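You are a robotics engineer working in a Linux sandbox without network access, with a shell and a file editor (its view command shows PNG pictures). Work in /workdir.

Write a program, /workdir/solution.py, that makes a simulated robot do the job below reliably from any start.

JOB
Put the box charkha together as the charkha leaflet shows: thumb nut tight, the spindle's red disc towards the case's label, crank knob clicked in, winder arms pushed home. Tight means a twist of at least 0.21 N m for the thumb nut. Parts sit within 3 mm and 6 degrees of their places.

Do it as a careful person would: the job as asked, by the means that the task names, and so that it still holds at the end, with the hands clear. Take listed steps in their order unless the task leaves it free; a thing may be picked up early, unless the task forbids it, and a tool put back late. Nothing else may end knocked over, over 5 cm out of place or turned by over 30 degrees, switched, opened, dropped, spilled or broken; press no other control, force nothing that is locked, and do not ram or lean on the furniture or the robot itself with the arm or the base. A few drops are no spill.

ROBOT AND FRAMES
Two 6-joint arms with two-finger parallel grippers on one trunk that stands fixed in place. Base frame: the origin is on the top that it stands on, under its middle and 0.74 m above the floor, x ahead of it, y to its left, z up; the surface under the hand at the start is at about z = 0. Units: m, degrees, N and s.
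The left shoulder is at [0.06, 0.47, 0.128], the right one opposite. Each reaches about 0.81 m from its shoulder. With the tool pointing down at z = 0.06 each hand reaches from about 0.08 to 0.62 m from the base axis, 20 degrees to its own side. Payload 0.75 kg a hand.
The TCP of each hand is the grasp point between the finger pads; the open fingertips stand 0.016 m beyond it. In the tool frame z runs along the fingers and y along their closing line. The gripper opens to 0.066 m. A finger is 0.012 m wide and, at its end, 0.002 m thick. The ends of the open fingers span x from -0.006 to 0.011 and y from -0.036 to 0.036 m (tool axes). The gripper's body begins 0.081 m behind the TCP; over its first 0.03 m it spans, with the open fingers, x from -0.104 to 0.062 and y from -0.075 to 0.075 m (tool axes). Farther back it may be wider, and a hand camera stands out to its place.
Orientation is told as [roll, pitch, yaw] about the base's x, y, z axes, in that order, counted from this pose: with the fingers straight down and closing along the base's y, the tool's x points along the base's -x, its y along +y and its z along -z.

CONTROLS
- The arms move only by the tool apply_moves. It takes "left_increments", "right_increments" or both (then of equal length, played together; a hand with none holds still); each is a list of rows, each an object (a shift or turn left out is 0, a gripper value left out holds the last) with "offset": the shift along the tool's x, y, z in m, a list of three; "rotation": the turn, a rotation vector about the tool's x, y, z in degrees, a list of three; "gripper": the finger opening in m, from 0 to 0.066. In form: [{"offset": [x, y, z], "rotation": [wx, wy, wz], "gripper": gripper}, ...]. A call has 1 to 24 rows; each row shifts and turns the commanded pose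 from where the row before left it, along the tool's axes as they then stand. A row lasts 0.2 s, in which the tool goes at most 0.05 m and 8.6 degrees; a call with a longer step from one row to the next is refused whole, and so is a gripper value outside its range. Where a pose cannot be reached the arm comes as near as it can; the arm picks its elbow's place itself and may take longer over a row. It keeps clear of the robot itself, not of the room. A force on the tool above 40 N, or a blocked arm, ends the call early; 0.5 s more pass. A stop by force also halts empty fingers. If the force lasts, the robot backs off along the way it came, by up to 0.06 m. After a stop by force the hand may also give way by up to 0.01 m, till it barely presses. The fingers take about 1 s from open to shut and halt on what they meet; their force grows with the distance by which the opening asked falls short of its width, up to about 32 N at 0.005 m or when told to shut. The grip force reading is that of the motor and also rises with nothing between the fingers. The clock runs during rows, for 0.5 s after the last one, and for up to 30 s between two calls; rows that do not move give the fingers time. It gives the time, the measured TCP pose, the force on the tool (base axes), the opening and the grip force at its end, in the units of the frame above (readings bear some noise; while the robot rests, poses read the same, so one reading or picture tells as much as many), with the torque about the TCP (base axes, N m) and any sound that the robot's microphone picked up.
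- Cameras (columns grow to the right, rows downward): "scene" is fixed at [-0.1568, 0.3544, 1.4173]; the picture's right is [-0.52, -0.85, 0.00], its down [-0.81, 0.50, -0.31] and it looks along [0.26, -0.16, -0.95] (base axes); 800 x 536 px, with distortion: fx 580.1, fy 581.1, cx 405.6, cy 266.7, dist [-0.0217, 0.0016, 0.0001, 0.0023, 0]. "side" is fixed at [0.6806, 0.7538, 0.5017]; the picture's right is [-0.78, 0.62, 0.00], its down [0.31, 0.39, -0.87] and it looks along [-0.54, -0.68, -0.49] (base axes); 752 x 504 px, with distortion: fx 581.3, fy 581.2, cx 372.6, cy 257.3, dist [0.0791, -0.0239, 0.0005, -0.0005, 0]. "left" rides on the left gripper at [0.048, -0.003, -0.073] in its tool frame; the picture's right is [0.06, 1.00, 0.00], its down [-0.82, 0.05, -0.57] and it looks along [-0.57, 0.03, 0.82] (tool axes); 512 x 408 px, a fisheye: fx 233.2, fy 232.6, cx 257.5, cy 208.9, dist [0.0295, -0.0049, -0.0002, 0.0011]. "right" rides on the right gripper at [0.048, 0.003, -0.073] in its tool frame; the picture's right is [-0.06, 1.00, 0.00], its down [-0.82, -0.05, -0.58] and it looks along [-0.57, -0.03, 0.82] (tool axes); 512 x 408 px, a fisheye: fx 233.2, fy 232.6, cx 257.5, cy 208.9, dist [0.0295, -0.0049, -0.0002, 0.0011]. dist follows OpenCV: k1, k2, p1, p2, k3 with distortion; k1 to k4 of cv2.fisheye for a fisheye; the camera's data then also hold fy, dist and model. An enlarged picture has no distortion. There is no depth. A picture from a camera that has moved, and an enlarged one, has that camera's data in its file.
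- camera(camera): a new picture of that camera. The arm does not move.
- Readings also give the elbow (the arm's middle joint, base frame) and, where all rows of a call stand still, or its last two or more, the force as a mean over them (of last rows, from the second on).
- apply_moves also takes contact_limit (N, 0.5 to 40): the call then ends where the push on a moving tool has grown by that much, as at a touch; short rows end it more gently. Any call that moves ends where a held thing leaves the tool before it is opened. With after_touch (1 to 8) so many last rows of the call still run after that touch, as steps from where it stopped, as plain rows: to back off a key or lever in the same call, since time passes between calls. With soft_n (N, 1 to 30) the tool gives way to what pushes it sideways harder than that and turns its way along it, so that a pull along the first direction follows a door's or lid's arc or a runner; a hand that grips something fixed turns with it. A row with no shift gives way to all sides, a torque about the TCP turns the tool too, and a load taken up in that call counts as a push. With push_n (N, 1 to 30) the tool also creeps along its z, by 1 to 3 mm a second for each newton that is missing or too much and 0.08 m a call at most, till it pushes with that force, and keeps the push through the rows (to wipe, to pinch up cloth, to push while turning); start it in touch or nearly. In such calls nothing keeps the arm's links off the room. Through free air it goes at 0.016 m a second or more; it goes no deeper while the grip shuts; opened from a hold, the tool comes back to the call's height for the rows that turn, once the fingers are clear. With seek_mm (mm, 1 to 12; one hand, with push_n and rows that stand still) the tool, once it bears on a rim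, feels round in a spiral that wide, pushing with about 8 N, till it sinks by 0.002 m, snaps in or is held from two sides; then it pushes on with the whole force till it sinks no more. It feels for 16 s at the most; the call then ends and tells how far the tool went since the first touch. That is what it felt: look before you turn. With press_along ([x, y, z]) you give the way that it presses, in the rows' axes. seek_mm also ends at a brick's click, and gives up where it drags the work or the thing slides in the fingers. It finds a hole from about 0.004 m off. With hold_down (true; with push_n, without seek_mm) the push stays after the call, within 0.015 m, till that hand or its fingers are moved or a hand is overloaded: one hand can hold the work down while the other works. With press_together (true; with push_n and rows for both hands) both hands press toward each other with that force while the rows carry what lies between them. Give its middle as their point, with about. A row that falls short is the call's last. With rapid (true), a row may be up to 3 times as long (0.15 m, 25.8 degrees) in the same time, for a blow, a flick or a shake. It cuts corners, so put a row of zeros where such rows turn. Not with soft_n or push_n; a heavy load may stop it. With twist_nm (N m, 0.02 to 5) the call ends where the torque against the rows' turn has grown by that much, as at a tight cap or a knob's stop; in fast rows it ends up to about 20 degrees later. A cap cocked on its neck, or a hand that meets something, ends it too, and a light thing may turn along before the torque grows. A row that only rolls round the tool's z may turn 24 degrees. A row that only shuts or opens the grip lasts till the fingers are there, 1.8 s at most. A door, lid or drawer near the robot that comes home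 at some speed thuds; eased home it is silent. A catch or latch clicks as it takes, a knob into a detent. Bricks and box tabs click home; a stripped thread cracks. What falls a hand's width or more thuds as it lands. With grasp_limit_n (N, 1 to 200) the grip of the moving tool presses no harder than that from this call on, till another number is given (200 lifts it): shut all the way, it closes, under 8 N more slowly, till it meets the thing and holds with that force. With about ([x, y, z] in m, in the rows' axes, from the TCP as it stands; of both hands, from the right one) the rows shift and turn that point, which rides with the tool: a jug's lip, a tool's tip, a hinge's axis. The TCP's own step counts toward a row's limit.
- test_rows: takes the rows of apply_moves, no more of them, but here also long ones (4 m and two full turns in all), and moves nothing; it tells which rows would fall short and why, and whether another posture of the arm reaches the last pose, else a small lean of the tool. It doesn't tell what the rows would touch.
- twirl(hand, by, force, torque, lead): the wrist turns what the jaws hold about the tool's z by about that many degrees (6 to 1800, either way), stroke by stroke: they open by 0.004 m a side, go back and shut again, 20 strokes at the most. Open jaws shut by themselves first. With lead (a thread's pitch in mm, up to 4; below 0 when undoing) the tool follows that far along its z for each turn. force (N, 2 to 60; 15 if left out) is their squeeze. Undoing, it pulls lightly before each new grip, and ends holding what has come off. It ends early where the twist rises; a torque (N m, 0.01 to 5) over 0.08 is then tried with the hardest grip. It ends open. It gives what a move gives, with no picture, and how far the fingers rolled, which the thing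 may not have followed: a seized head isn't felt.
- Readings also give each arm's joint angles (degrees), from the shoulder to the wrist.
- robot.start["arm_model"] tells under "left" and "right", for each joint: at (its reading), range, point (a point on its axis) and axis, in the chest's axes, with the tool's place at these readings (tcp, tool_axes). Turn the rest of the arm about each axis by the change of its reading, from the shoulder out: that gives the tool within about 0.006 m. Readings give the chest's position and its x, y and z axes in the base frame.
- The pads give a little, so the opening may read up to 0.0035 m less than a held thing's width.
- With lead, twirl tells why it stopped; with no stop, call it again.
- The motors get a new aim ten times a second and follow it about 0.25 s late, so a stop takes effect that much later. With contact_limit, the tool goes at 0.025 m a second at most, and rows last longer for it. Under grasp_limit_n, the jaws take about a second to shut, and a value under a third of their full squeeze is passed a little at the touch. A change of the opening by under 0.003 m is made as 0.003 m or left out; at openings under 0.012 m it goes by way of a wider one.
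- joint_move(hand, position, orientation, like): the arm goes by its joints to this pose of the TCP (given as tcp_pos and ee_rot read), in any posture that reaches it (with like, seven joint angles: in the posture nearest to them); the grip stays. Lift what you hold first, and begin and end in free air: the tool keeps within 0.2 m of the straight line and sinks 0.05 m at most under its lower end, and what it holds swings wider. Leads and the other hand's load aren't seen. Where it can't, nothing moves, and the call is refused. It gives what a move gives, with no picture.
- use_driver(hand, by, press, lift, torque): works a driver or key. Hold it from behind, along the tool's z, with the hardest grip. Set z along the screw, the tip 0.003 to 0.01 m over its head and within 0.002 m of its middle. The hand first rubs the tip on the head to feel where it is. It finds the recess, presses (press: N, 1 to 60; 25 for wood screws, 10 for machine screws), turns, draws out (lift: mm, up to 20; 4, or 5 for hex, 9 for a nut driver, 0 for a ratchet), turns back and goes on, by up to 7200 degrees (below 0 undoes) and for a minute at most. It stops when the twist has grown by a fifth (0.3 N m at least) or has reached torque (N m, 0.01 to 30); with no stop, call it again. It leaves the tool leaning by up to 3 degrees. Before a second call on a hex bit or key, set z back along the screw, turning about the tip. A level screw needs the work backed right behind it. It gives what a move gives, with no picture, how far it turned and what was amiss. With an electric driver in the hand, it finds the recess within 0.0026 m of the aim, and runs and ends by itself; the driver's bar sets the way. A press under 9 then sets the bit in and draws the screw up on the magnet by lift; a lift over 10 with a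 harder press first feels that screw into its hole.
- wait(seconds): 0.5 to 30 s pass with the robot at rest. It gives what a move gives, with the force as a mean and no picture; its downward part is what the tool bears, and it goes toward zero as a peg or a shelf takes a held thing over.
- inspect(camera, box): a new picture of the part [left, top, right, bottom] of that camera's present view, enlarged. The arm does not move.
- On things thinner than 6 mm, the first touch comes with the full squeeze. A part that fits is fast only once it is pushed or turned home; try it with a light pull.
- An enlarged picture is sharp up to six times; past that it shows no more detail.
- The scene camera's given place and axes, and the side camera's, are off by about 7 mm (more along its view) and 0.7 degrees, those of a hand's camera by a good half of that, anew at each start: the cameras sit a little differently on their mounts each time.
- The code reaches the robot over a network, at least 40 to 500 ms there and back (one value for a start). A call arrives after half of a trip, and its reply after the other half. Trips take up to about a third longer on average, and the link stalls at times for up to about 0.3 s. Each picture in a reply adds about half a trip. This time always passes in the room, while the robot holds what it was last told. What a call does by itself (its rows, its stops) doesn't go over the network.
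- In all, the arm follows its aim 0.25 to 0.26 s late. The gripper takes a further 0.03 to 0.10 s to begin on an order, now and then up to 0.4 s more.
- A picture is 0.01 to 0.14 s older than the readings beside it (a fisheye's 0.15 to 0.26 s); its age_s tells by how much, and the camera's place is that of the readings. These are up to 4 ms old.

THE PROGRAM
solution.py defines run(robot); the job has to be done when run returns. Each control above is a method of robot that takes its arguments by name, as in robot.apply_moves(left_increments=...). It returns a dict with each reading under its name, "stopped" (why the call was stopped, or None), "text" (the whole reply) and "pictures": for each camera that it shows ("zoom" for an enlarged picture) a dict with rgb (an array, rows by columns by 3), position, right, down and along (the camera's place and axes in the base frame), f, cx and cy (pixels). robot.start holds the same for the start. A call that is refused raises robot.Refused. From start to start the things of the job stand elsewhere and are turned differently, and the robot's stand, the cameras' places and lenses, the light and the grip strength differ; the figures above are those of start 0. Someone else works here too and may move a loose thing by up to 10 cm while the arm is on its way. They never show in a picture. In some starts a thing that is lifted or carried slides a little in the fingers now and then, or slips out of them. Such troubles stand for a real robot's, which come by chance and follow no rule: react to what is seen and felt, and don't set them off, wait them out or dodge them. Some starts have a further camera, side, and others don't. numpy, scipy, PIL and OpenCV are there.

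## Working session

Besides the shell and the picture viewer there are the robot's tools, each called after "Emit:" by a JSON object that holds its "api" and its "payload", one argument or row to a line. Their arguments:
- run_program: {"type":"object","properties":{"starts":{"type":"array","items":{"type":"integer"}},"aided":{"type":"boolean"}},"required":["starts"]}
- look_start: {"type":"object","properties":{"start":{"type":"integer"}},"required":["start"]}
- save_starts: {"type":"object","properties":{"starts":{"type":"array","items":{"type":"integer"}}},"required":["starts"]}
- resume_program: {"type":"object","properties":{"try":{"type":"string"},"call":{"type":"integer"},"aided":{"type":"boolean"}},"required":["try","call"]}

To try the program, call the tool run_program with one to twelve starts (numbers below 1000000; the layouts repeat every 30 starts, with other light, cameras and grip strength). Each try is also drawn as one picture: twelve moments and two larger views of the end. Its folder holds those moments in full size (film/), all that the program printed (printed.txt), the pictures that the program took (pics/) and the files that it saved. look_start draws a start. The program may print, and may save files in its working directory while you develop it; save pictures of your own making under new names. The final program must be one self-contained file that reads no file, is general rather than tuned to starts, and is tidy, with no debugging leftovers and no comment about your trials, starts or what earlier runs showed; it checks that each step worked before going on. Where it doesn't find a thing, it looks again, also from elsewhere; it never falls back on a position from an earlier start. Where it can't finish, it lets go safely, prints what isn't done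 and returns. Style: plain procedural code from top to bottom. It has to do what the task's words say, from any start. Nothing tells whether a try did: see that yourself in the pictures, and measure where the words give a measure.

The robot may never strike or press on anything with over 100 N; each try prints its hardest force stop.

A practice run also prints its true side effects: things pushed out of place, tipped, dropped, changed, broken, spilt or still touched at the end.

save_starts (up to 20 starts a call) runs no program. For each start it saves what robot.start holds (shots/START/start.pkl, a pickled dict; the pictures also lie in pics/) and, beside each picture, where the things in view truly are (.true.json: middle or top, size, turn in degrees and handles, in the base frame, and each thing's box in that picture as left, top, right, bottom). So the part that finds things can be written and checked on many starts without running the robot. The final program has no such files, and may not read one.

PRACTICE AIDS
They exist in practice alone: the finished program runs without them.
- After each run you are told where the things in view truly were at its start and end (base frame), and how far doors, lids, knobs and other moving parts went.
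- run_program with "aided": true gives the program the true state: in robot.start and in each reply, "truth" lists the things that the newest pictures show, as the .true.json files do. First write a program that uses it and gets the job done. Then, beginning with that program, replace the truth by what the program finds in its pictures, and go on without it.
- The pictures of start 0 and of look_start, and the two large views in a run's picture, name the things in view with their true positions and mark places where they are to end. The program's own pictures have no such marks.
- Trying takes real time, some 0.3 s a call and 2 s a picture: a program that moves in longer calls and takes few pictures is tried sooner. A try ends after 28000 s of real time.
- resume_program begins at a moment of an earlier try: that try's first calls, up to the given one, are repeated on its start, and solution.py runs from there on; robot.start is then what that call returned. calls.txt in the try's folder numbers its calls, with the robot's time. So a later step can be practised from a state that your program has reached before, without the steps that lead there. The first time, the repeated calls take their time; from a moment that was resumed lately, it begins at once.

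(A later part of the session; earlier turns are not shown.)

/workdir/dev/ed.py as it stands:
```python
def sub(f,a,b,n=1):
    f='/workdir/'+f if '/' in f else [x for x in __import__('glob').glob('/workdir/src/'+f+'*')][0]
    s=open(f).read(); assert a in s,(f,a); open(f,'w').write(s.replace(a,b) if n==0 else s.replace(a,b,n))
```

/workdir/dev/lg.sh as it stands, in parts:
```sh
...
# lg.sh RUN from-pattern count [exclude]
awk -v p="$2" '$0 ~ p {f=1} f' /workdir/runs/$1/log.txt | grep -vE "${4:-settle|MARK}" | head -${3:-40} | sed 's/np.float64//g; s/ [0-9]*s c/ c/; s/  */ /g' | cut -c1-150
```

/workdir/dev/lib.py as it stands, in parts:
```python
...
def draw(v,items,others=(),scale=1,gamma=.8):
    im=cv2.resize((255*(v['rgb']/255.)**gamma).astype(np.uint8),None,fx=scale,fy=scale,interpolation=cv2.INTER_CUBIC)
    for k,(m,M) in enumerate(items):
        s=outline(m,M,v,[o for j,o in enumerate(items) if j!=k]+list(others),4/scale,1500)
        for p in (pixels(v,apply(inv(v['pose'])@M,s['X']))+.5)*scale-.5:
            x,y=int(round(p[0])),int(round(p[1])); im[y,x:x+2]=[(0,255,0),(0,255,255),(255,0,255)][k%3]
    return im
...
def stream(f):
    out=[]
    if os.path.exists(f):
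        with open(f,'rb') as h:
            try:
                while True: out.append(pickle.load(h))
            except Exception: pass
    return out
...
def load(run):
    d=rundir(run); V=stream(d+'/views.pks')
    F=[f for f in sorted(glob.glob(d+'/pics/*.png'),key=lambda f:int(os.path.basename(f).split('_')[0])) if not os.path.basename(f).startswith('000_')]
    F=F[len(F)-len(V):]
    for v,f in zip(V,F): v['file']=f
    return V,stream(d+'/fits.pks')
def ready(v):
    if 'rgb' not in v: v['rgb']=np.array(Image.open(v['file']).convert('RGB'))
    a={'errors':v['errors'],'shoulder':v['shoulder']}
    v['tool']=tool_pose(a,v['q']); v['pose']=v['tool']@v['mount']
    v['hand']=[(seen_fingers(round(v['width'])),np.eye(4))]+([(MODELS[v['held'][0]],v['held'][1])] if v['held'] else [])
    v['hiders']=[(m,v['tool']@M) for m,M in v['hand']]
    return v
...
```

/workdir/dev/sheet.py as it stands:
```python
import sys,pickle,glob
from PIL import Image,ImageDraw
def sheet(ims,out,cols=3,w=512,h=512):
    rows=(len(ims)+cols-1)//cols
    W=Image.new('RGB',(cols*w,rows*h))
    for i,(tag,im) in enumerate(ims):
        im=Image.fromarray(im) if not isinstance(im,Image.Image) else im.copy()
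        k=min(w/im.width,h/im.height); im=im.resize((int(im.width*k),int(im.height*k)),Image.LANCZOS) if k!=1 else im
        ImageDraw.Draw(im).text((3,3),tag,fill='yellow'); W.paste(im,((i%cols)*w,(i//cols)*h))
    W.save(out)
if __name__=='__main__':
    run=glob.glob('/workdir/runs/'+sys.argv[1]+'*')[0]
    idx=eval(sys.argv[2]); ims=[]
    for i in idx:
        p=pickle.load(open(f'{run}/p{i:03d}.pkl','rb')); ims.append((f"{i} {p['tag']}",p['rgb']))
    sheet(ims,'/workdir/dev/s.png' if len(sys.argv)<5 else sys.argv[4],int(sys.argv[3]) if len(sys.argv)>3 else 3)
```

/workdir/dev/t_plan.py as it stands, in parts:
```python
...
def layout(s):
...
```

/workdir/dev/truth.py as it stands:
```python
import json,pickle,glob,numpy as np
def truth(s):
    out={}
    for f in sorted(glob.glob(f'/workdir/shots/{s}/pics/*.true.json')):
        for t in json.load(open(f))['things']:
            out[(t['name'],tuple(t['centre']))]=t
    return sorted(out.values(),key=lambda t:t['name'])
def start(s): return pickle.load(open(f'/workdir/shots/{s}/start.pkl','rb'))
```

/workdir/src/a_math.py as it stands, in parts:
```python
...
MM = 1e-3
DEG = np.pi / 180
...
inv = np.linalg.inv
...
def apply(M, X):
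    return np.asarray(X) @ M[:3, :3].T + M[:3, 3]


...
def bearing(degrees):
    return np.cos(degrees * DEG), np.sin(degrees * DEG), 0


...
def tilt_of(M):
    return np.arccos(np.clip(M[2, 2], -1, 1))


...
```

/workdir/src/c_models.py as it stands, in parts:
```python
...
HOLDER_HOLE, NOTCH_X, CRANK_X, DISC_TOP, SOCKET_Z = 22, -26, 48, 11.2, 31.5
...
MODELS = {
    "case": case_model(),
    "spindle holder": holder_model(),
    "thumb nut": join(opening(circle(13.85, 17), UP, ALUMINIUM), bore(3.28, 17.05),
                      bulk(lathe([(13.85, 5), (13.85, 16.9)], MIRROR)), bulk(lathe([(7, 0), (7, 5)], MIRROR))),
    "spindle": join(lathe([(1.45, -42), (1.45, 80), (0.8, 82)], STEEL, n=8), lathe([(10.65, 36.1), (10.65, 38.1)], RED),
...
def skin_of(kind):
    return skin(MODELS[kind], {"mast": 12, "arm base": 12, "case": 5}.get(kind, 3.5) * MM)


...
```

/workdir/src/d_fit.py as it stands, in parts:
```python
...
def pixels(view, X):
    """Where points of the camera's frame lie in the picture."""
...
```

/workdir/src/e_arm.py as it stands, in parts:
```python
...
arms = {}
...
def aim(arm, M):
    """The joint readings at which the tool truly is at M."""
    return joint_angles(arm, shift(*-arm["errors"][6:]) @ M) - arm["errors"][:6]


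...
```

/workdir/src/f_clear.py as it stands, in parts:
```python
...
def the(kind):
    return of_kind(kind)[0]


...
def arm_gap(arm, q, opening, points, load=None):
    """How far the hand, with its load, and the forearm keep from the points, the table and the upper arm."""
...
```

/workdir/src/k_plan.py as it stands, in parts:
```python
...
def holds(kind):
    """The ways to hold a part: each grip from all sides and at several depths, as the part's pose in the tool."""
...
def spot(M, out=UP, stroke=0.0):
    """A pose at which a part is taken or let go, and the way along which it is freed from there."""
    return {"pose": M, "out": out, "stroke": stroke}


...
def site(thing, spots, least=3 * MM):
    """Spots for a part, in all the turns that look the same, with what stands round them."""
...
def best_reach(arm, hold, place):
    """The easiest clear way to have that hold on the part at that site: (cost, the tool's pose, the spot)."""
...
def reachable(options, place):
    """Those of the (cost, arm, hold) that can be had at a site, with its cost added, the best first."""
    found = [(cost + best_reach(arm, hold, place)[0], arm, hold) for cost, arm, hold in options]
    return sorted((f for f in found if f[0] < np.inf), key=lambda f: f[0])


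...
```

```bash
cd /workdir && n=$(grep -n "TROUBLE the winder hub" runs/027_start52/log.txt | head -1 | cut -d: -f1); sed -n "$((n-75)),$((n))p" runs/027_start52/log.txt | grep -v "settle\|MARK\| case " | sed 's/np.float64//g; s/ [0-9]*s c/ c/; s/  */ /g' | cut -c1-130
```

```text
[p157 c708] part winder hub 0.79 [ 0.47 -0.86 0.05] [ 1.13 -0.14 0.48]
[p157 c708] left 0.24
[p157 c708] swing 0.45
[p159 c713] part winder hub 0.90 [-0.11 1.51 0.2 ] [-0.71 0.04 -0.51]
[p160 c714] part winder arm 0.64 [ 0.03 -0.37 -0.61] [-0.27 0.08 -0.29]
[p160 c714] part winder arm 0.79 [-0.44 -4.47 -1.43] [-3.06 2.17 -0.33]
[p160 c714] part winder arm 0.70 [-0. -3.64 -1.43] [-1.95 0.24 -0.28]
[p160 c714] part winder arm 0.65 [-0.39 -4.39 -1.65] [-0.75 2.14 -0.25]
[p160 c714] part winder arm 0.61 [-0.15 -6.41 -1.63] [-0.4 0.91 -0.23]
[p160 c714] SEATED winder arm 0.79 [-0.49 0. -1.37] [ 2.13 3.08 -0.78]
[p160 c714] plan winder arm 1.17 left goal width 12.20 depth 0.27 least 3.00 tilt 22.50
[p161 c717] look winder arm [1.88 0.94 1.02 0.65 1.85 0.94] [-1.12 1.07 -0.32] [ 0.08 0.02 -0.14]
[p161 c719] at grasp [ 0.49 0.41 -0.15]
[p162 c723] grip winder arm 0.96 [-0.61 0.84 -0.09] [-0.08 -0.05 0.26] w 10.90
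[p162 c724] cut short left stopped in row 14 (left hand): the held thing left the tool; the commanded pose is now the measured one
[p162 c724] TROUBLE the left hand was stopped on its way (stopped in row 14 (left hand): the held thing left the tool; the command
[p164 c730] found winder arm 0.96 [0.11 0.12 0. ] 0.00
[p164 c758] plan winder arm 2.01 left [0.39 0.3 0. ] width 8 depth 0.30 least 3.00 tilt 15.00
[p165 c761] look winder arm [1.78 0.95 1.34 0.88 1.76 0.95] [ 0.28 0.69 -0.75] [ 0.1 0.41 -0.09]
[p165 c763] at grasp [-0.87 -0.01 -0.02]
[p166 c767] grip winder arm 0.84 [-0.15 0.4 0.33] [-0.15 -0.16 0.04] w 6.10
[p167 c771] grip winder arm 0.81 [0.07 0.03 2.4 ] [-0.26 3.69 2.76] w 5.80
[p167 c773] set down [ 0.01 -0.29 -2.21]
[p168 c777] look winder arm [1.69 0.92 1.34 0.86 1.67 0.91] [ 0.05 -0.33 -1.08] [-0.17 -0.22 0.19]
[p168 c777] plan winder arm 0.17 left goal width 12.20 depth 0.15 least 3.00 tilt 0.28
[p169 c780] look winder arm [1.81 0.94 0.83 0.71 1.73 0.93] [ 0.14 -0.01 -0.69] [ 0.42 0.28 -0.12]
[p169 c782] at grasp [-0.63 -0.88 -1.02]
[p170 c786] grip winder arm 0.94 [ 0.27 -0.6 -0.44] [0.2 0.15 0.17] w 10.90
[p172 c790] grip winder arm 0.85 [-0.03 -0.09 0.16] [0.24 0.14 0.03] w 10.90
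[p173 c791] part winder hub 0.83 [-0.85 0.72 -0.19] [-0.04 -0.18 -0.7 ]
[p173 c791] change [-0.38 -0.37 0.1 ] [0.14 0.11 0.57]
[p175 c798] grip winder arm 0.90 [-0.01 -0. -0.03] [ 0.01 -0. -0.05] w 10.90
[p176 c799] part winder hub 0.87 [ 0.15 -0.25 -0.31] [-0.2 0.08 0.07]
[p176 c799] change [ 0.27 0.04 -0.45] [ 0.19 0.07 -0.03]
[p176 c800] slip on 6.38 [10.92 -0.03 1.11] [ 2.8 -3.9 0.1]
[p176 c801] home -1.81 [-1.78 1.74 0.59] [ 4.2 -5.2 0.4]
[p178 c804] grip winder arm 0.86 [-0.21 0. 0.22] [ 0.03 0.02 -0.02] w 10.90
[p179 c805] part winder hub 0.74 [-1.31 0.33 1.4 ] [ 0.05 -0.46 2.96]
[p179 c805] left 0.13
[p179 c805] swing 1.16
[p181 c810] part winder hub 1.00 [ 1.88 -0.03 -0.5 ] [-0.02 0.22 1.36]
[p182 c811] part winder arm 0.85 [-2.09 -0.82 -0.61] [ 0.16 0.16 -1.37]
[p182 c811] SEATED winder arm 0.85 [-2.11 -0. -0.61] [ 0.17 0.15 -0.5 ]
[p182 c811] plan winder arm 0.25 left goal width 12.20 depth 0.15 least 3.00 tilt 7.50
[p183 c814] look winder arm [1.93 0.99 0.95 0.72 1.92 0.99] [ 0.45 0.24 -1.79] [ 0.4 0.24 -0.3 ]
[p183 c816] at grasp [0.41 0.1 0.07]
[p184 c820] grip winder arm 0.97 [-0.14 0.01 -0.23] [ 0.05 -0.04 -0.01] w 10.90
[p186 c825] grip winder arm 0.88 [-0.02 -0.03 0.2 ] [ 0.04 -0.07 0.01] w 10.90
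[p187 c826] part winder hub 0.00 [0. 0. 0.] [-0. 0. 0.]
[p187 c826] part winder hub 0.00 [0. 0. 0.] [0. 0. 0.]
[p187 c826] part winder hub 0.04 [ 0.12 -0.24 -0.03] [-0. -0.01 6.4 ]
[p187 c826] part winder hub 0.00 [0. 0. 0.] [ 0. -0. 0.]
[p187 c826] part winder hub 0.11 [-0.15 0.34 0.04] [-0. 0.01 -5.56]
[p187 c826] part winder hub 0.03 [0.04 0.07 0.01] [-0. 0. 1.41]
[p187 c826] part winder hub 0.02 [0.16 0.05 0.01] [-0.01 0. 4.48]
[p187 c826] TROUBLE the winder hub is not seen clearly
```

```bash
cd /workdir/dev && cat show.py | head -20; python3 show.py "027_start53:[194,195,196]" "027_start52:[184,185,186]" 3 560
```

```text
# show.py RUN "[picture numbers]" [cols] [size]: pictures with the fits that used them
from lib import *
ims=[]
for spec in sys.argv[1].split('+'):
  run,idx=spec.split(':')
  V,F=load(run)
  for n in eval(idx):
    v=ready(V[n]); fs=[f for f in F if v['n'] in f['views']]
    items=[(MODELS[f['kind']],f['M']) for f in fs]
    o=others_of(v,fs[-1]['kind'],fs[-1]['start']) if fs else []
    ims.append(('%s %d '%(run,v['n'])+' '.join('%s %.2f'%(f['tag'],f['score']) for f in fs),draw(v,items,o) if 'RAW' not in os.environ else v['rgb']))
c=int(sys.argv[2]) if len(sys.argv)>2 else 3; w=int(sys.argv[3]) if len(sys.argv)>3 else 512
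sheet(ims,'/workdir/dev/s.png',min(c,len(ims)),w,w)Traceback (most recent call last):
  File "/workdir/dev/show.py", line 12, in <module>
    c=int(sys.argv[2]) if len(sys.argv)>2 else 3; w=int(sys.argv[3]) if len(sys.argv)>3 else 512
      ~~~^^^^^^^^^^^^^
ValueError: invalid literal for int() with base 10: '027_start52:[184,185,186]'
```

View /workdir/dev/s.png

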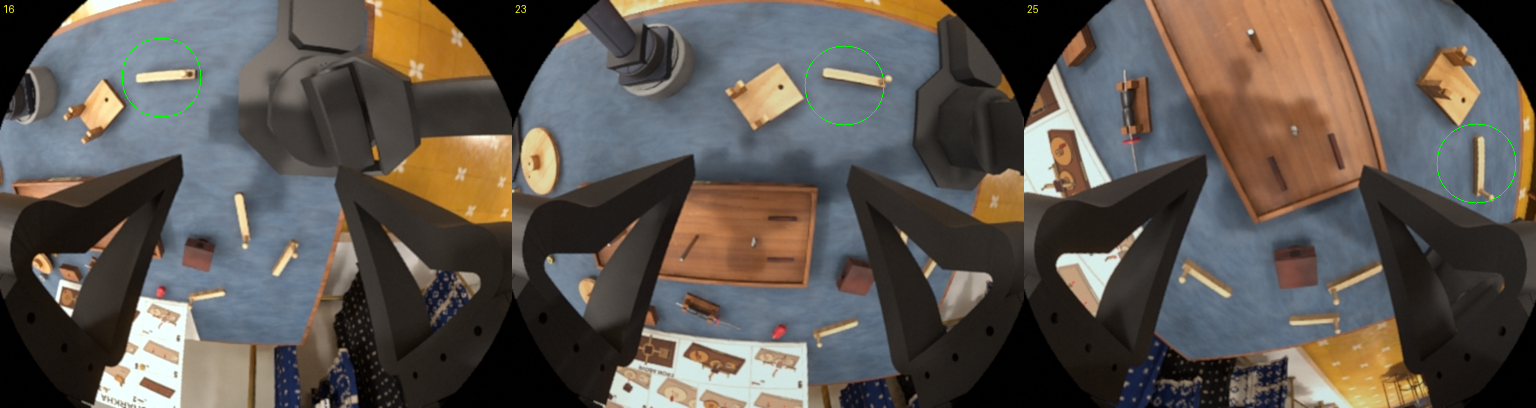

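```bash
cd /workdir/dev && RAW=1 python3 show.py "027_start53:[191,195,196]+027_start52:[180,185,186]" 3 500
```

```text
(no output)
```

View /workdir/dev/s.png

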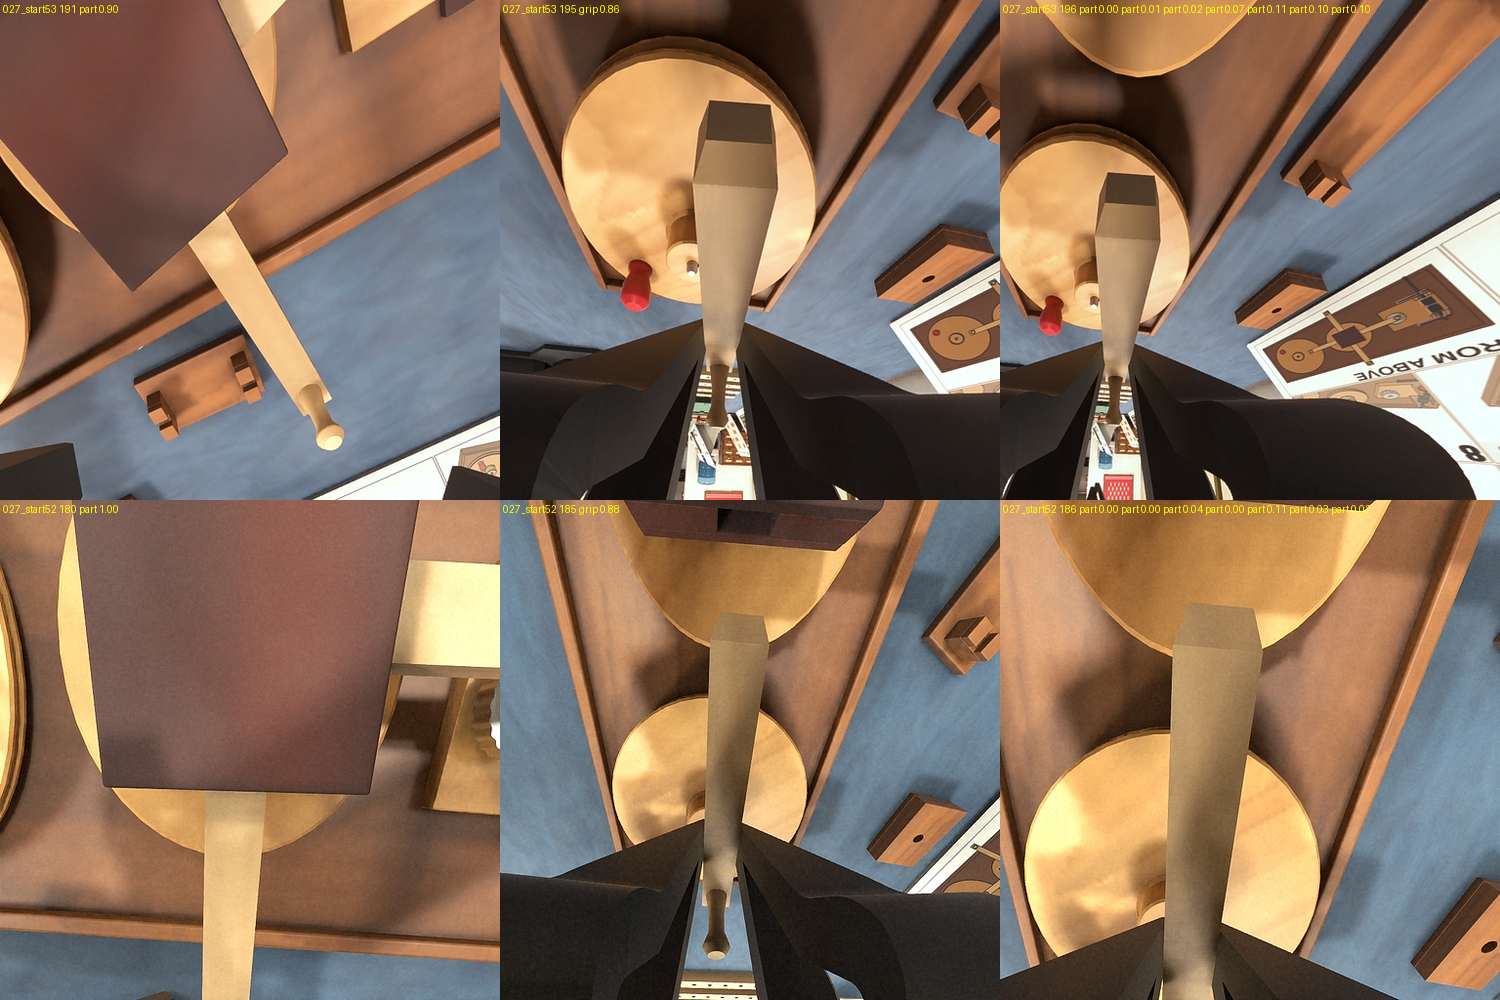

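```bash
cd /workdir/dev && cat > t.py <<'E'
from lib import *
ims=[]
for run,ns in (('027_start53',(191,194,196)),('027_start52',(181,184,186))):
    V,F=load(run)
    for n in ns:
        v=ready(V[n]); H=[P for k,P,f in v['things'] if k=='winder hub'][0]
        u=pixels(v,apply(inv(v['pose'])@H,skin_of('winder hub')))
        print(run,n,v.get('model'),H[:3,3],tilt_of(H)/DEG,'tool',v['tool'][:3,3],v['tool'][:3,2],u.min(0),u.max(0))
        if n in(194,184): ims.append((str(n),draw(v,[(MODELS['winder hub'],H)])))
sheet(ims,'s.png',2,640,510)
E
python3 t.py
```

```text
027_start53 191 None [0.25 0.05 0.07] 0.15409794547357444 tool [0.29 0.04 0.2 ] [ 0.35  0.07 -0.94] [ -58.57 -183.4 ] [295.29 299.16]
027_start53 194 fisheye [0.25 0.05 0.07] 0.15409794547357444 tool [ 0.26 -0.04  0.13] [ 0.09 -0.59 -0.8 ] [  83.98 -408.09] [530.66 -34.96]
027_start53 196 None [0.25 0.05 0.07] 0.10938727114840331 tool [ 0.26 -0.04  0.13] [ 0.09 -0.59 -0.8 ] [ -3490.33 -17279.48] [5923.92  -36.74]
027_start52 181 None [0.26 0.05 0.07] 0.20904625726391696 tool [0.32 0.06 0.15] [-0.  0. -1.] [ 120.08 -129.26] [400.37 217.79]
027_start52 184 fisheye [0.26 0.05 0.07] 0.20904625726391696 tool [ 0.26 -0.04  0.13] [ 0.   -0.12 -0.99] [ 194.89 -158.41] [370.7   -8.47]
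027_start52 186 None [0.25 0.06 0.07] 0.37910384350877446 tool [ 0.26 -0.04  0.13] [ 0.   -0.12 -0.99] [ -591.63 -4958.16] [1504.71   -6.06]
```

View /workdir/dev/s.png

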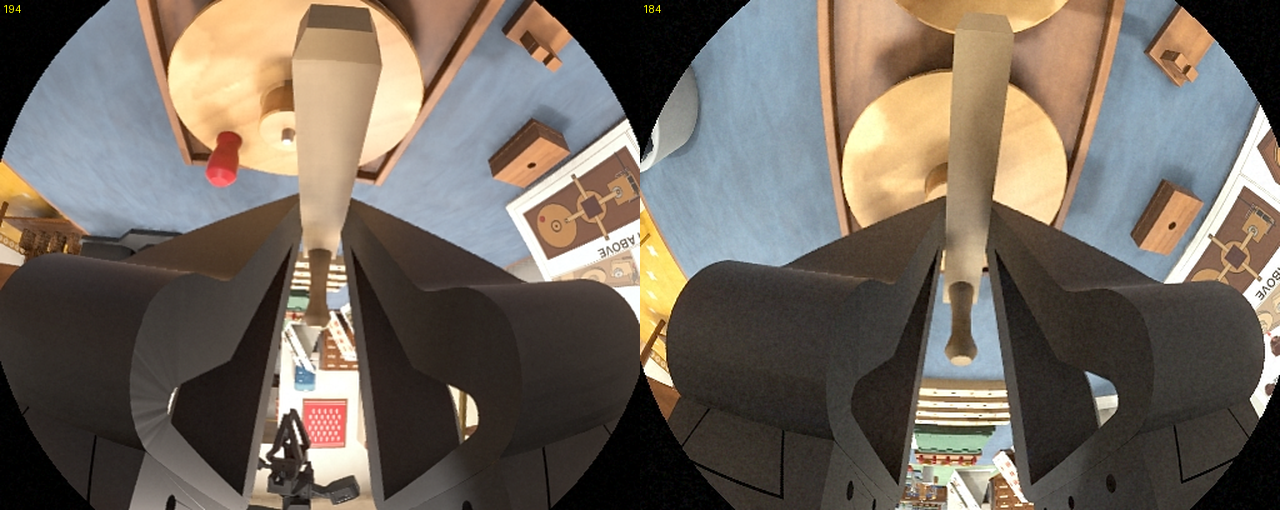

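```bash
cd /workdir/dev && cat > t.py <<'E'
from lib import *
import re,collections
R=collections.defaultdict(list)
for d in sorted(glob.glob('/workdir/runs/02[67]*')):
    run=os.path.basename(d); V=stream(d+'/views.pks'); F=stream(d+'/fits.pks')
    L=open(d+'/log.txt').read().split('\n')
    cur=None
    for l in L:
        m=re.match(r'\[p(\d+) ',l)
        if 'MARK fetched winder arm' in l:
            G=V[int(m.group(1))-1]['held'][1]; ax=-G[:3,0]  # tip direction in tool
            cur=dict(run=run[-2:],arm=V[int(m.group(1))-1]['arm'][0],ang=round(np.degrees(np.arctan2(ax[2],abs(ax[0])))/7.5)*7.5,side=int(np.sign(ax[0])),hub=[],slip=[],left=[],seated=[]); R[cur['side'],cur['ang']].append(cur)
        elif cur:
            if 'part winder hub' in l and not cur['slip']: cur['hub'].append(float(l.split('hub')[1].split()[0]))
            if 'slip on' in l: cur['slip'].append(float(l.split('slip on')[1].split()[0]))
            if '  left ' in l: cur['left'].append(float(l.split('left')[1]))
            if 'SEATED' in l: cur['seated'].append(l.split('arm')[1].split()[0])
            if 'plan ' in l: cur=None
for k in sorted(R):
    print(k,len(R[k]),'hub',np.round([np.median(c['hub'] or [0]) for c in R[k]],1)[:22],'slips',[len(c['slip']) for c in R[k] if len(c['slip'])!=1],'lefts',[len(c['left']) for c in R[k] if len(c['left'])>1])
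E
python3 t.py
```

```text
Traceback (most recent call last):
  File "/workdir/dev/t.py", line 17, in <module>
    if 'SEATED' in l: cur['seated'].append(l.split('arm')[1].split()[0])
                                           ~~~~~~~~~~~~~~^^^
IndexError: list index out of range
```

```bash
cd /workdir/dev && sed -i "s/if 'SEATED' in l/if 'SEATED winder arm' in l/" t.py && python3 t.py
```

```text
(-1, -30.0) 1 hub [0.9] slips [] lefts []
(-1, -15.0) 2 hub [0.9 0.9] slips [] lefts [2]
(-1, -7.5) 11 hub [0.  0.8 0.9 0.9 0.8 0.8 0.9 0.9 0.9 0.8 0.9] slips [0, 2] lefts [3]
(-1, 0.0) 27 hub [0.8 0.9 0.9 0.8 0.8 0.9 0.8 0.8 0.9 0.8 0.9 0.8 0.8 0.8 0.9 0.8 0.8 0.8 0.8 0.8 0.8 0.9] slips [3] lefts [2, 3, 2]
(1, -37.5) 1 hub [0.1] slips [0] lefts []
(1, -30.0) 2 hub [1.  0.9] slips [] lefts []
(1, -22.5) 3 hub [0.  1.  0.9] slips [0, 6] lefts []
(1, -15.0) 2 hub [0.8 0.9] slips [] lefts [3]
(1, -7.5) 17 hub [0.8 0.8 0.  0.1 0.1 0.2 0.1 0.  0.  0.  0.  0.  0.  0.8 0.  0.8 0.8] slips [0, 0, 0, 0, 0, 0, 0, 0, 0, 0, 0, 0] lefts []
(1, 0.0) 27 hub [0.9 0.9 0.9 0.8 0.8 0.8 0.8 0.9 0.8 0.8 0.8 0.9 0.8 0.8 0.9 0.8 0.8 0.9 0.8 0.9 0.8 0.9] slips [3] lefts [2, 3, 2, 2]
(1, 7.5) 1 hub [0.9] slips [] lefts []
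(1, 22.5) 1 hub [0.9] slips [] lefts []
```

```bash
cd /workdir && for s in 59 60; do echo == $s; grep -A3 "test_rows" runs/027_start$s/replies.txt | grep -v "^##\|^--" | cut -c1-260 | sed -E 's/[0-9]\.[0-9]+/#/g' | sort | uniq -c | sort -rn | head -6; grep -c test_rows runs/027_start$s/replies.txt; done; grep -E "found|TROUBLE|plan" runs/027_start60/log.txt | tail -22 | cut -c1-130
```

```text
== 59
    108 left hand would fall short: row 8 (row 8: the arm would meet the robot's body; short by # m and # degrees; no clear posture reaches the last pose from here; it does with the tool turned by [#, 1#, -#] degrees about the base axes)
     76 left hand would fall short: row 8 (row 8: the arm would meet the robot's body; short by # m and # degrees; no clear posture reaches the last pose from here; it does with the tool turned by [#, #, -1#] degrees about the base axes)
     48 left hand would fall short: row 8 (row 8: the arm would meet the robot's body; short by # m and # degrees; no clear posture reaches the last pose from here; it does with the tool turned by [1#, #, -1#] degrees about the base axes)
     48 left hand would fall short: row 8 (row 8: the arm would meet the robot's body; short by # m and # degrees; no clear posture reaches the last pose from here; it does with the tool turned by [1#, #, -#] degrees about the base axes)
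      1 time_s: 28#
      1 time_s: 24#
280
== 60
    158 every row is in reach
      1 time_s: 96#
      1 time_s: 37#
      1 time_s: 14#
      1 time_s: 102#
158
[p68 834s c257] plan brass bush 0.41 left goal width 18 depth 0.27 least 3.00 tilt 0.23
[p77 923s c286] plan brass bush 0.42 right goal width 18 depth 0.27 least 3.00 tilt 0.00
[p86 1008s c317] plan small wheel 0.13 right goal width 30.40 depth 0.00 least 3.00 tilt 7.50
[p97 1092s c350] plan large wheel 0.05 right goal width 30.60 depth 0.00 least 3.00 tilt 0.04
[p110 1222s c394] plan crank knob 4.33 left [0.46 0.31 0.01] width 17.80 depth 0.15 least 3.00 tilt 18.65
[p114 1320s c417] plan crank knob 2.37 left goal width 17.80 depth 0.15 least 3.00 tilt 41.04
[p155 1667s c519] plan winder hub 0.02 left goal width 50 depth 0.00 least 3.00 tilt 0.01
[p164 1770s c548] plan winder arm 3.34 left [0.41 0.12 0.  ] width 8 depth 0.30 least 3.00 tilt 37.50
[p168 1845s c568] plan winder arm 0.17 left goal width 12.20 depth 0.15 least 3.00 tilt 0.81
[p182 1991s c721] plan winder arm 0.31 left goal width 12.20 depth 0.15 least 3.00 tilt 7.50
[p196 2089s c779] plan winder arm 3.42 left [0.39 0.3  0.  ] width 8 depth 0.30 least 3.00 tilt 37.50
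[p200 2155s c799] plan winder arm 0.21 left goal width 12.20 depth 0.15 least 3.00 tilt 0.64
[p214 2275s c836] TROUBLE no hand can take the winder arm
[p216 2291s c840] found winder arm 0.77 [0.13 0.07 0.  ] 0.00
[p216 2296s c840] TROUBLE no hand can take the winder arm
[p218 2310s c844] found winder arm 0.83 [0.13 0.07 0.  ] 0.00
[p218 2315s c844] TROUBLE no hand can take the winder arm
[p244 2491s c908] found winder arm 0.66 [ 0.21 -0.4   0.01] 90.00
[p244 2491s c908] TROUBLE no hand can take the winder arm
[p278 2675s c982] TROUBLE the winder arm is not to be found
[p312 2863s c1056] TROUBLE the winder arm is not to be found
[p345 3031s c1130] TROUBLE the winder arm is not to be found
```

```bash
cd /workdir && grep -A1 "test_rows" runs/027_start59/replies.txt | grep -v "^##\|^--" | head -70 | sed -E 's/.*short by ([0-9.]+) m and ([0-9.]+) deg.*turned by (\[[^]]*\]).*/\1 \2 \3/' | head -24 | tr '\n' ';'; cd dev; cat > t.py <<'E'
from t_plan import *
C=layout(29); t=the('spindle holder'); print(t['pose'][:3,3])
every=[(h['cost'],a,h) for h in holds('spindle holder') for a in arms.values()]
for least in (3*MM,0,-4*MM,-30*MM):
    here=site(t,[spot(t['pose'])],least); U=reachable(every,here); print(least,len(U)); seen=set()
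    for c,a,h in U:
        M=best_reach(a,h,here)[1]; k=tuple(np.round(M[:3,:3].ravel(),2))
        if k not in seen and (least>2*MM or least<-20*MM):
            seen.add(k); q=aim(a,M); print('%.1f'%c,a['name'],M[:3,3],'z',M[:3,2],'x',M[:3,0],np.round(q/DEG),'gap %.0f'%(arm_gap(a,q,35,here['points'])/MM))
st=start_of(29); print({k:np.round(v,3).tolist() for k,v in st['arm_model']['left'].items() if k in('range','point')})
E
python3 t.py
```

```text
0.035 0.0 [8.0, 11.0, -6.0];0.034 0.0 [12.0, 1.0, -9.0];0.034 0.0 [8.0, 11.0, -6.0];0.035 0.0 [12.0, 1.0, -9.0];0.032 0.0 [8.0, 11.0, -6.0];0.032 0.0 [12.0, 1.0, -9.0];0.031 0.0 [8.0, 11.0, -6.0];0.041 0.0 [11.0, 1.0, -10.0];0.031 0.0 [12.0, 1.0, -9.0];0.022 0.0 [8.0, 11.0, -5.0];0.04 0.0 [11.0, 1.0, -10.0];0.038 0.0 [11.0, 1.0, -10.0];0.037 0.0 [11.0, 1.0, -10.0];0.049 0.0 [9.0, 1.0, -12.0];0.046 0.0 [9.0, 1.0, -12.0];0.045 0.0 [9.0, 1.0, -12.0];0.044 0.0 [9.0, 1.0, -12.0];0.035 0.0 [8.0, 11.0, -6.0];0.034 0.0 [12.0, 1.0, -9.0];0.034 0.0 [8.0, 11.0, -6.0];0.035 0.0 [12.0, 1.0, -9.0];0.032 0.0 [8.0, 11.0, -6.0];0.032 0.0 [12.0, 1.0, -9.0];0.031 0.0 [8.0, 11.0, -6.0];[-0.    0.27  0.  ]
0.003 22
1.4 left [0.01 0.3  0.03] z [-0.61 -0.03 -0.79] x [-0.79 -0.04  0.61] [-67. -11. 156. -42.  59. -40.] gap 5
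1.5 left [0.   0.3  0.03] z [-0.61 -0.03 -0.79] x [ 0.79  0.04 -0.61] [-68. -12. 156. -42.  59. 139.] gap 5
1.7 left [0.01 0.3  0.04] z [-0.5  -0.03 -0.87] x [-0.86 -0.05  0.5 ] [-74. -17. 155. -36.  55. -52.] gap 5
1.8 left [0.01 0.3  0.03] z [-0.71 -0.04 -0.71] x [ 0.71  0.04 -0.71] [-62.  -6. 155. -46.  63. 149.] gap 5
2.0 left [0.01 0.3  0.03] z [-0.71 -0.04 -0.71] x [-0.71 -0.04  0.71] [-60.  -6. 155. -45.  63. -31.] gap 3
2.2 left [0.01 0.3  0.03] z [-0.79 -0.04 -0.61] x [ 0.61  0.03 -0.79] [-57.   1. 154. -48.  67. 157.] gap 5
0 31
-0.004 31
-0.03 78
1.4 left [0.01 0.3  0.03] z [-0.61 -0.03 -0.79] x [-0.79 -0.04  0.61] [-67. -11. 156. -42.  59. -40.] gap 5
1.5 left [0.   0.3  0.03] z [-0.61 -0.03 -0.79] x [ 0.79  0.04 -0.61] [-68. -12. 156. -42.  59. 139.] gap 5
1.6 left [0.01 0.3  0.03] z [-0.5  -0.03 -0.87] x [-0.86 -0.05  0.5 ] [-74. -17. 156. -37.  55. -52.] gap 5
1.8 left [0.01 0.3  0.03] z [-0.71 -0.04 -0.71] x [ 0.71  0.04 -0.71] [-62.  -6. 155. -46.  63. 149.] gap 5
2.0 left [0.   0.3  0.04] z [-0.5  -0.03 -0.87] x [ 0.86  0.05 -0.5 ] [-75. -18. 155. -36.  55. 127.] gap 5
2.0 left [0.01 0.3  0.03] z [-0.71 -0.04 -0.71] x [-0.71 -0.04  0.71] [-60.  -6. 155. -45.  63. -31.] gap 3
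2.2 left [0.01 0.3  0.03] z [-0.79 -0.04 -0.61] x [ 0.61  0.03 -0.79] [-57.   1. 154. -48.  67. 157.] gap 5
3.2 left [0.01 0.3  0.03] z [-0.86 -0.05 -0.5 ] x [ 0.5   0.03 -0.87] [-53.   8. 153. -49.  72. 164.] gap 1
5.7 left [0.01 0.3  0.03] z [-0.79 -0.04 -0.61] x [-0.61 -0.03  0.79] [-56.   2. 154. -48.  67. -22.] gap -10
6.5 left [0.01 0.3  0.03] z [-0.92 -0.05 -0.38] x [ 0.38  0.02 -0.92] [-49.  15. 151. -48.  77. 169.] gap -8
11.4 left [0.   0.3  0.03] z [-0.47 -0.18 -0.87] x [ 0.81  0.31 -0.5 ] [-74. -25. 161. -42.  49. 114.] gap -21
12.4 left [0.   0.3  0.03] z [-0.57 -0.22 -0.79] x [ 0.74  0.28 -0.61] [-65. -21. 163. -49.  53. 130.] gap -23
13.6 left [0.01 0.31 0.03] z [-0.47 -0.18 -0.87] x [-0.81 -0.31  0.5 ] [-73. -24. 161. -42.  49. -64.] gap -24
13.7 left [0.01 0.31 0.03] z [-0.57 -0.22 -0.79] x [-0.74 -0.28  0.61] [-63. -20. 163. -49.  53. -48.] gap -24
14.1 left [0.01 0.31 0.03] z [-0.66 -0.25 -0.71] x [-0.66 -0.25  0.71] [-55. -13. 163. -54.  58. -34.] gap -24
14.1 left [0.   0.3  0.03] z [-0.66 -0.25 -0.71] x [ 0.66  0.25 -0.71] [-56. -14. 163. -54.  58. 144.] gap -24
14.5 left [0.01 0.3  0.03] z [-0.74 -0.28 -0.61] x [ 0.57  0.22 -0.79] [-49.  -6. 163. -57.  63. 156.] gap -24
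14.6 left [0.01 0.31 0.03] z [-0.74 -0.28 -0.61] x [-0.57 -0.22  0.79] [-48.  -5. 163. -56.  63. -23.] gap -24
15.1 left [0.01 0.31 0.03] z [-0.81 -0.31 -0.5 ] x [ 0.47  0.18 -0.87] [-44.   3. 163. -58.  67. 166.] gap -24
15.2 left [0.01 0.3  0.03] z [-0.86 -0.05 -0.5 ] x [-0.5  -0.03  0.87] [-52.   9. 153. -49.  71. -16.] gap -25
{'range': [[-175.0, 175.0], [-104.0, 70.0], [0.0, 0.0], [2.0, 178.0], [-175.0, 175.0], [-105.0, 126.0], [-175.0, 175.0]], 'point': [[0.06, 0.47, -0.048], [0.06, 0.47, 0.0], [0.06, 0.47, 0.0], [0.159, 0.34, 0.258], [0.278, 0.185, 0.3], [0.338, 0.107, 0.322], [0.336, 0.109, 0.217]]}
```

```bash
cd /workdir; cat dev/x_probe.py | head -50; grep -n -A1 "test_rows" runs/0*/replies.txt | grep "fall short" | grep -v "robot's body" | head -3 | cut -c1-300; ls runs | tr '\n' ' '
```

```text
def run(robot):
    import pickle,re
    set_up_arms(robot)
    things.clear()
    add_thing("mast", np.eye(4))
    for arm in arms.values(): renew_command(arm)
    out=[]
    for name in ("left","right"):
        other=arms["right" if name=="left" else "left"]
        park(other)
        arm=arms[name]; s=np.sign(arm["shoulder"][1])
        go(arm,pose(DOWN,(0.3,0.2*s,0.2)))
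        A=links(arm,arm["command"])[2]
        for z,tilt,side in ((0.02,0,0),(0.2,0,0),(0.02,15,0),(0.02,30,0),(0.02,45,0),(0.02,0,25),(0.02,0,-25)):
            row=[]
            for y in ((-.05,0,.05,.1,.15,.2,.25,.3,.35) if name=="left" else (0,.05,.1,.15,.2,.25,.3)):
                R=rot_x(side*DEG*s)@rot_y(tilt*DEG)@DOWN
                P=[A,pose(R,(.24,y*s,z))]+[pose(R,(x,y*s,z)) for x in np.arange(.22,-.07,-.02)]
                st=[untwist(inv(a)@b) for a,b in zip(P,P[1:])]
                t=robot.test_rows(**{name+"_increments":[{"offset":x[:3].tolist(),"rotation":np.degrees(x[3:]).tolist()} for x in st]})["text"]
                m=re.search(r"\(row (\d+): (.*?); short by ([\d.]+) m",t)
                if m:
                    k=int(m[1]); x=P[k][0,3]+float(m[3]); why=m[2]
                    out.append((name,pose(R,(x,y*s,z)),why,k))
                    row.append("%4d%s"%(x*1000,"b" if "body" in why else "?" if k>1 else "x"))
                    if "body" not in why: note(y,why)
                else: row.append("  ok ")
            note(name,z,tilt,side," ".join(row))
    pickle.dump(out,open("probe.pkl","wb"))
runs/021_start6/replies.txt-651-left hand would fall short: row 6 (row 6: the arm would meet the other arm; short by 0.008 m and 2.0 degrees; another posture of the arm reaches the last pose)
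runs/021_start6/replies.txt-653-left hand would fall short: row 6, 7, 8 (row 6: the arm would meet the other arm; short by 0.035 m and 3.0 degrees; another posture of the arm reaches the last pose)
runs/021_start6/replies.txt-655-left hand would fall short: row 6 (row 6: the arm would meet the other arm; short by 0.008 m and 2.0 degrees; another posture of the arm reaches the last pose)
003_start0 004_start0 005_start1 005_start6 006_start0 007_start0 007_start2 007_start3 007_start5 008_start19 008_start22 008_start7 009_start19 009_start7 010_start0 010_start1 011_start0 012_start0 013_start0 013_start1 013_start14 013_start15 013_start17 013_start21 013_start26 013_start29 013_start6 013_start9 014_start18 014_start28 015_start21 015_start28 016_start28 017_start28 018_start28 019_start14 019_start21 019_start28 020_start14 020_start19 020_start21 020_start28 021_start14 021_start17 021_start19 021_start21 021_start28 021_start6 022_start28 023_start32 023_start33 023_start34 023_start35 023_start37 023_start38 024_start37 025_start37 026_start40 026_start41 026_start42 026_start43 026_start44 026_start45 026_start46 026_start47 026_start48 026_start49 026_start50 026_start51 027_start52 027_start53 027_start54 027_start55 027_start56 027_start57 027_start58 027_start59 027_start60 027_start61 027_start62 027_start63 
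```

```bash
cd /workdir/dev && python3 - <<'E'
from ed import sub
sub('k_','''                       *[((NOTCH_X, y, 27), bearing(a), 22.5, False) for y in (25, -25) for a in (0, 20, -20, 38, -38)]],''',
'''                       *[((NOTCH_X, y, 27), bearing(a), width, False) for y in (25, -25) for a, width in (
                           (0, 22), (20, 23), (-20, 23), (38, 22), (-38, 22), (62, 12), (-62, 12), (90, 8))]],''')
E
sed -i 's/(least>2\*MM or least<-20\*MM)/least==0/; s/^st=.*//' t.py; python3 t.py
```

```text
[-0.    0.27  0.  ]
0.003 37
0 53
1.4 left [0.01 0.3  0.03] z [-0.61 -0.03 -0.79] x [-0.79 -0.04  0.61] [-67. -11. 156. -42.  59. -40.] gap 5
1.5 left [0.   0.3  0.03] z [-0.61 -0.03 -0.79] x [ 0.79  0.04 -0.61] [-68. -12. 156. -42.  59. 139.] gap 5
1.5 left [0.   0.3  0.03] z [-0.66  0.25 -0.71] x [ 0.66 -0.25 -0.71] [-71.   2. 145. -35.  70. 154.] gap 18
1.6 left [0.01 0.3  0.03] z [-0.5  -0.03 -0.87] x [-0.86 -0.05  0.5 ] [-74. -17. 156. -37.  55. -52.] gap 5
1.7 left [0.01 0.3  0.03] z [-0.57  0.22 -0.79] x [-0.74  0.28  0.61] [-74.  -3. 147. -32.  65. -32.] gap 10
1.8 left [0.01 0.3  0.03] z [-0.71 -0.04 -0.71] x [ 0.71  0.04 -0.71] [-62.  -6. 155. -46.  63. 149.] gap 5
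1.9 left [0.01 0.3  0.03] z [-0.74  0.28 -0.61] x [ 0.57 -0.22 -0.79] [-67.   8. 143. -37.  74. 159.] gap 18
2.0 left [0.01 0.3  0.04] z [-0.57  0.22 -0.79] x [ 0.74 -0.28 -0.61] [-75.  -5. 147. -32.  66. 147.] gap 18
2.0 left [0.   0.3  0.04] z [-0.5  -0.03 -0.87] x [ 0.86  0.05 -0.5 ] [-75. -18. 155. -36.  55. 127.] gap 5
2.0 left [0.01 0.3  0.03] z [-0.71 -0.04 -0.71] x [-0.71 -0.04  0.71] [-60.  -6. 155. -45.  63. -31.] gap 3
2.2 left [0.01 0.3  0.03] z [-0.79 -0.04 -0.61] x [ 0.61  0.03 -0.79] [-57.   1. 154. -48.  67. 157.] gap 5
2.5 left [0.01 0.3  0.04] z [-0.66  0.25 -0.71] x [-0.66  0.25  0.71] [-69.   2. 144. -34.  71. -26.] gap 0
2.5 left [0.01 0.3  0.03] z [-0.81  0.31 -0.5 ] x [ 0.47 -0.18 -0.87] [-65.  14. 141. -38.  79. 163.] gap 13
3.2 left [0.01 0.3  0.03] z [-0.86 -0.05 -0.5 ] x [ 0.5   0.03 -0.87] [-53.   8. 153. -49.  72. 164.] gap 1
-0.004 60
-0.03 125
```

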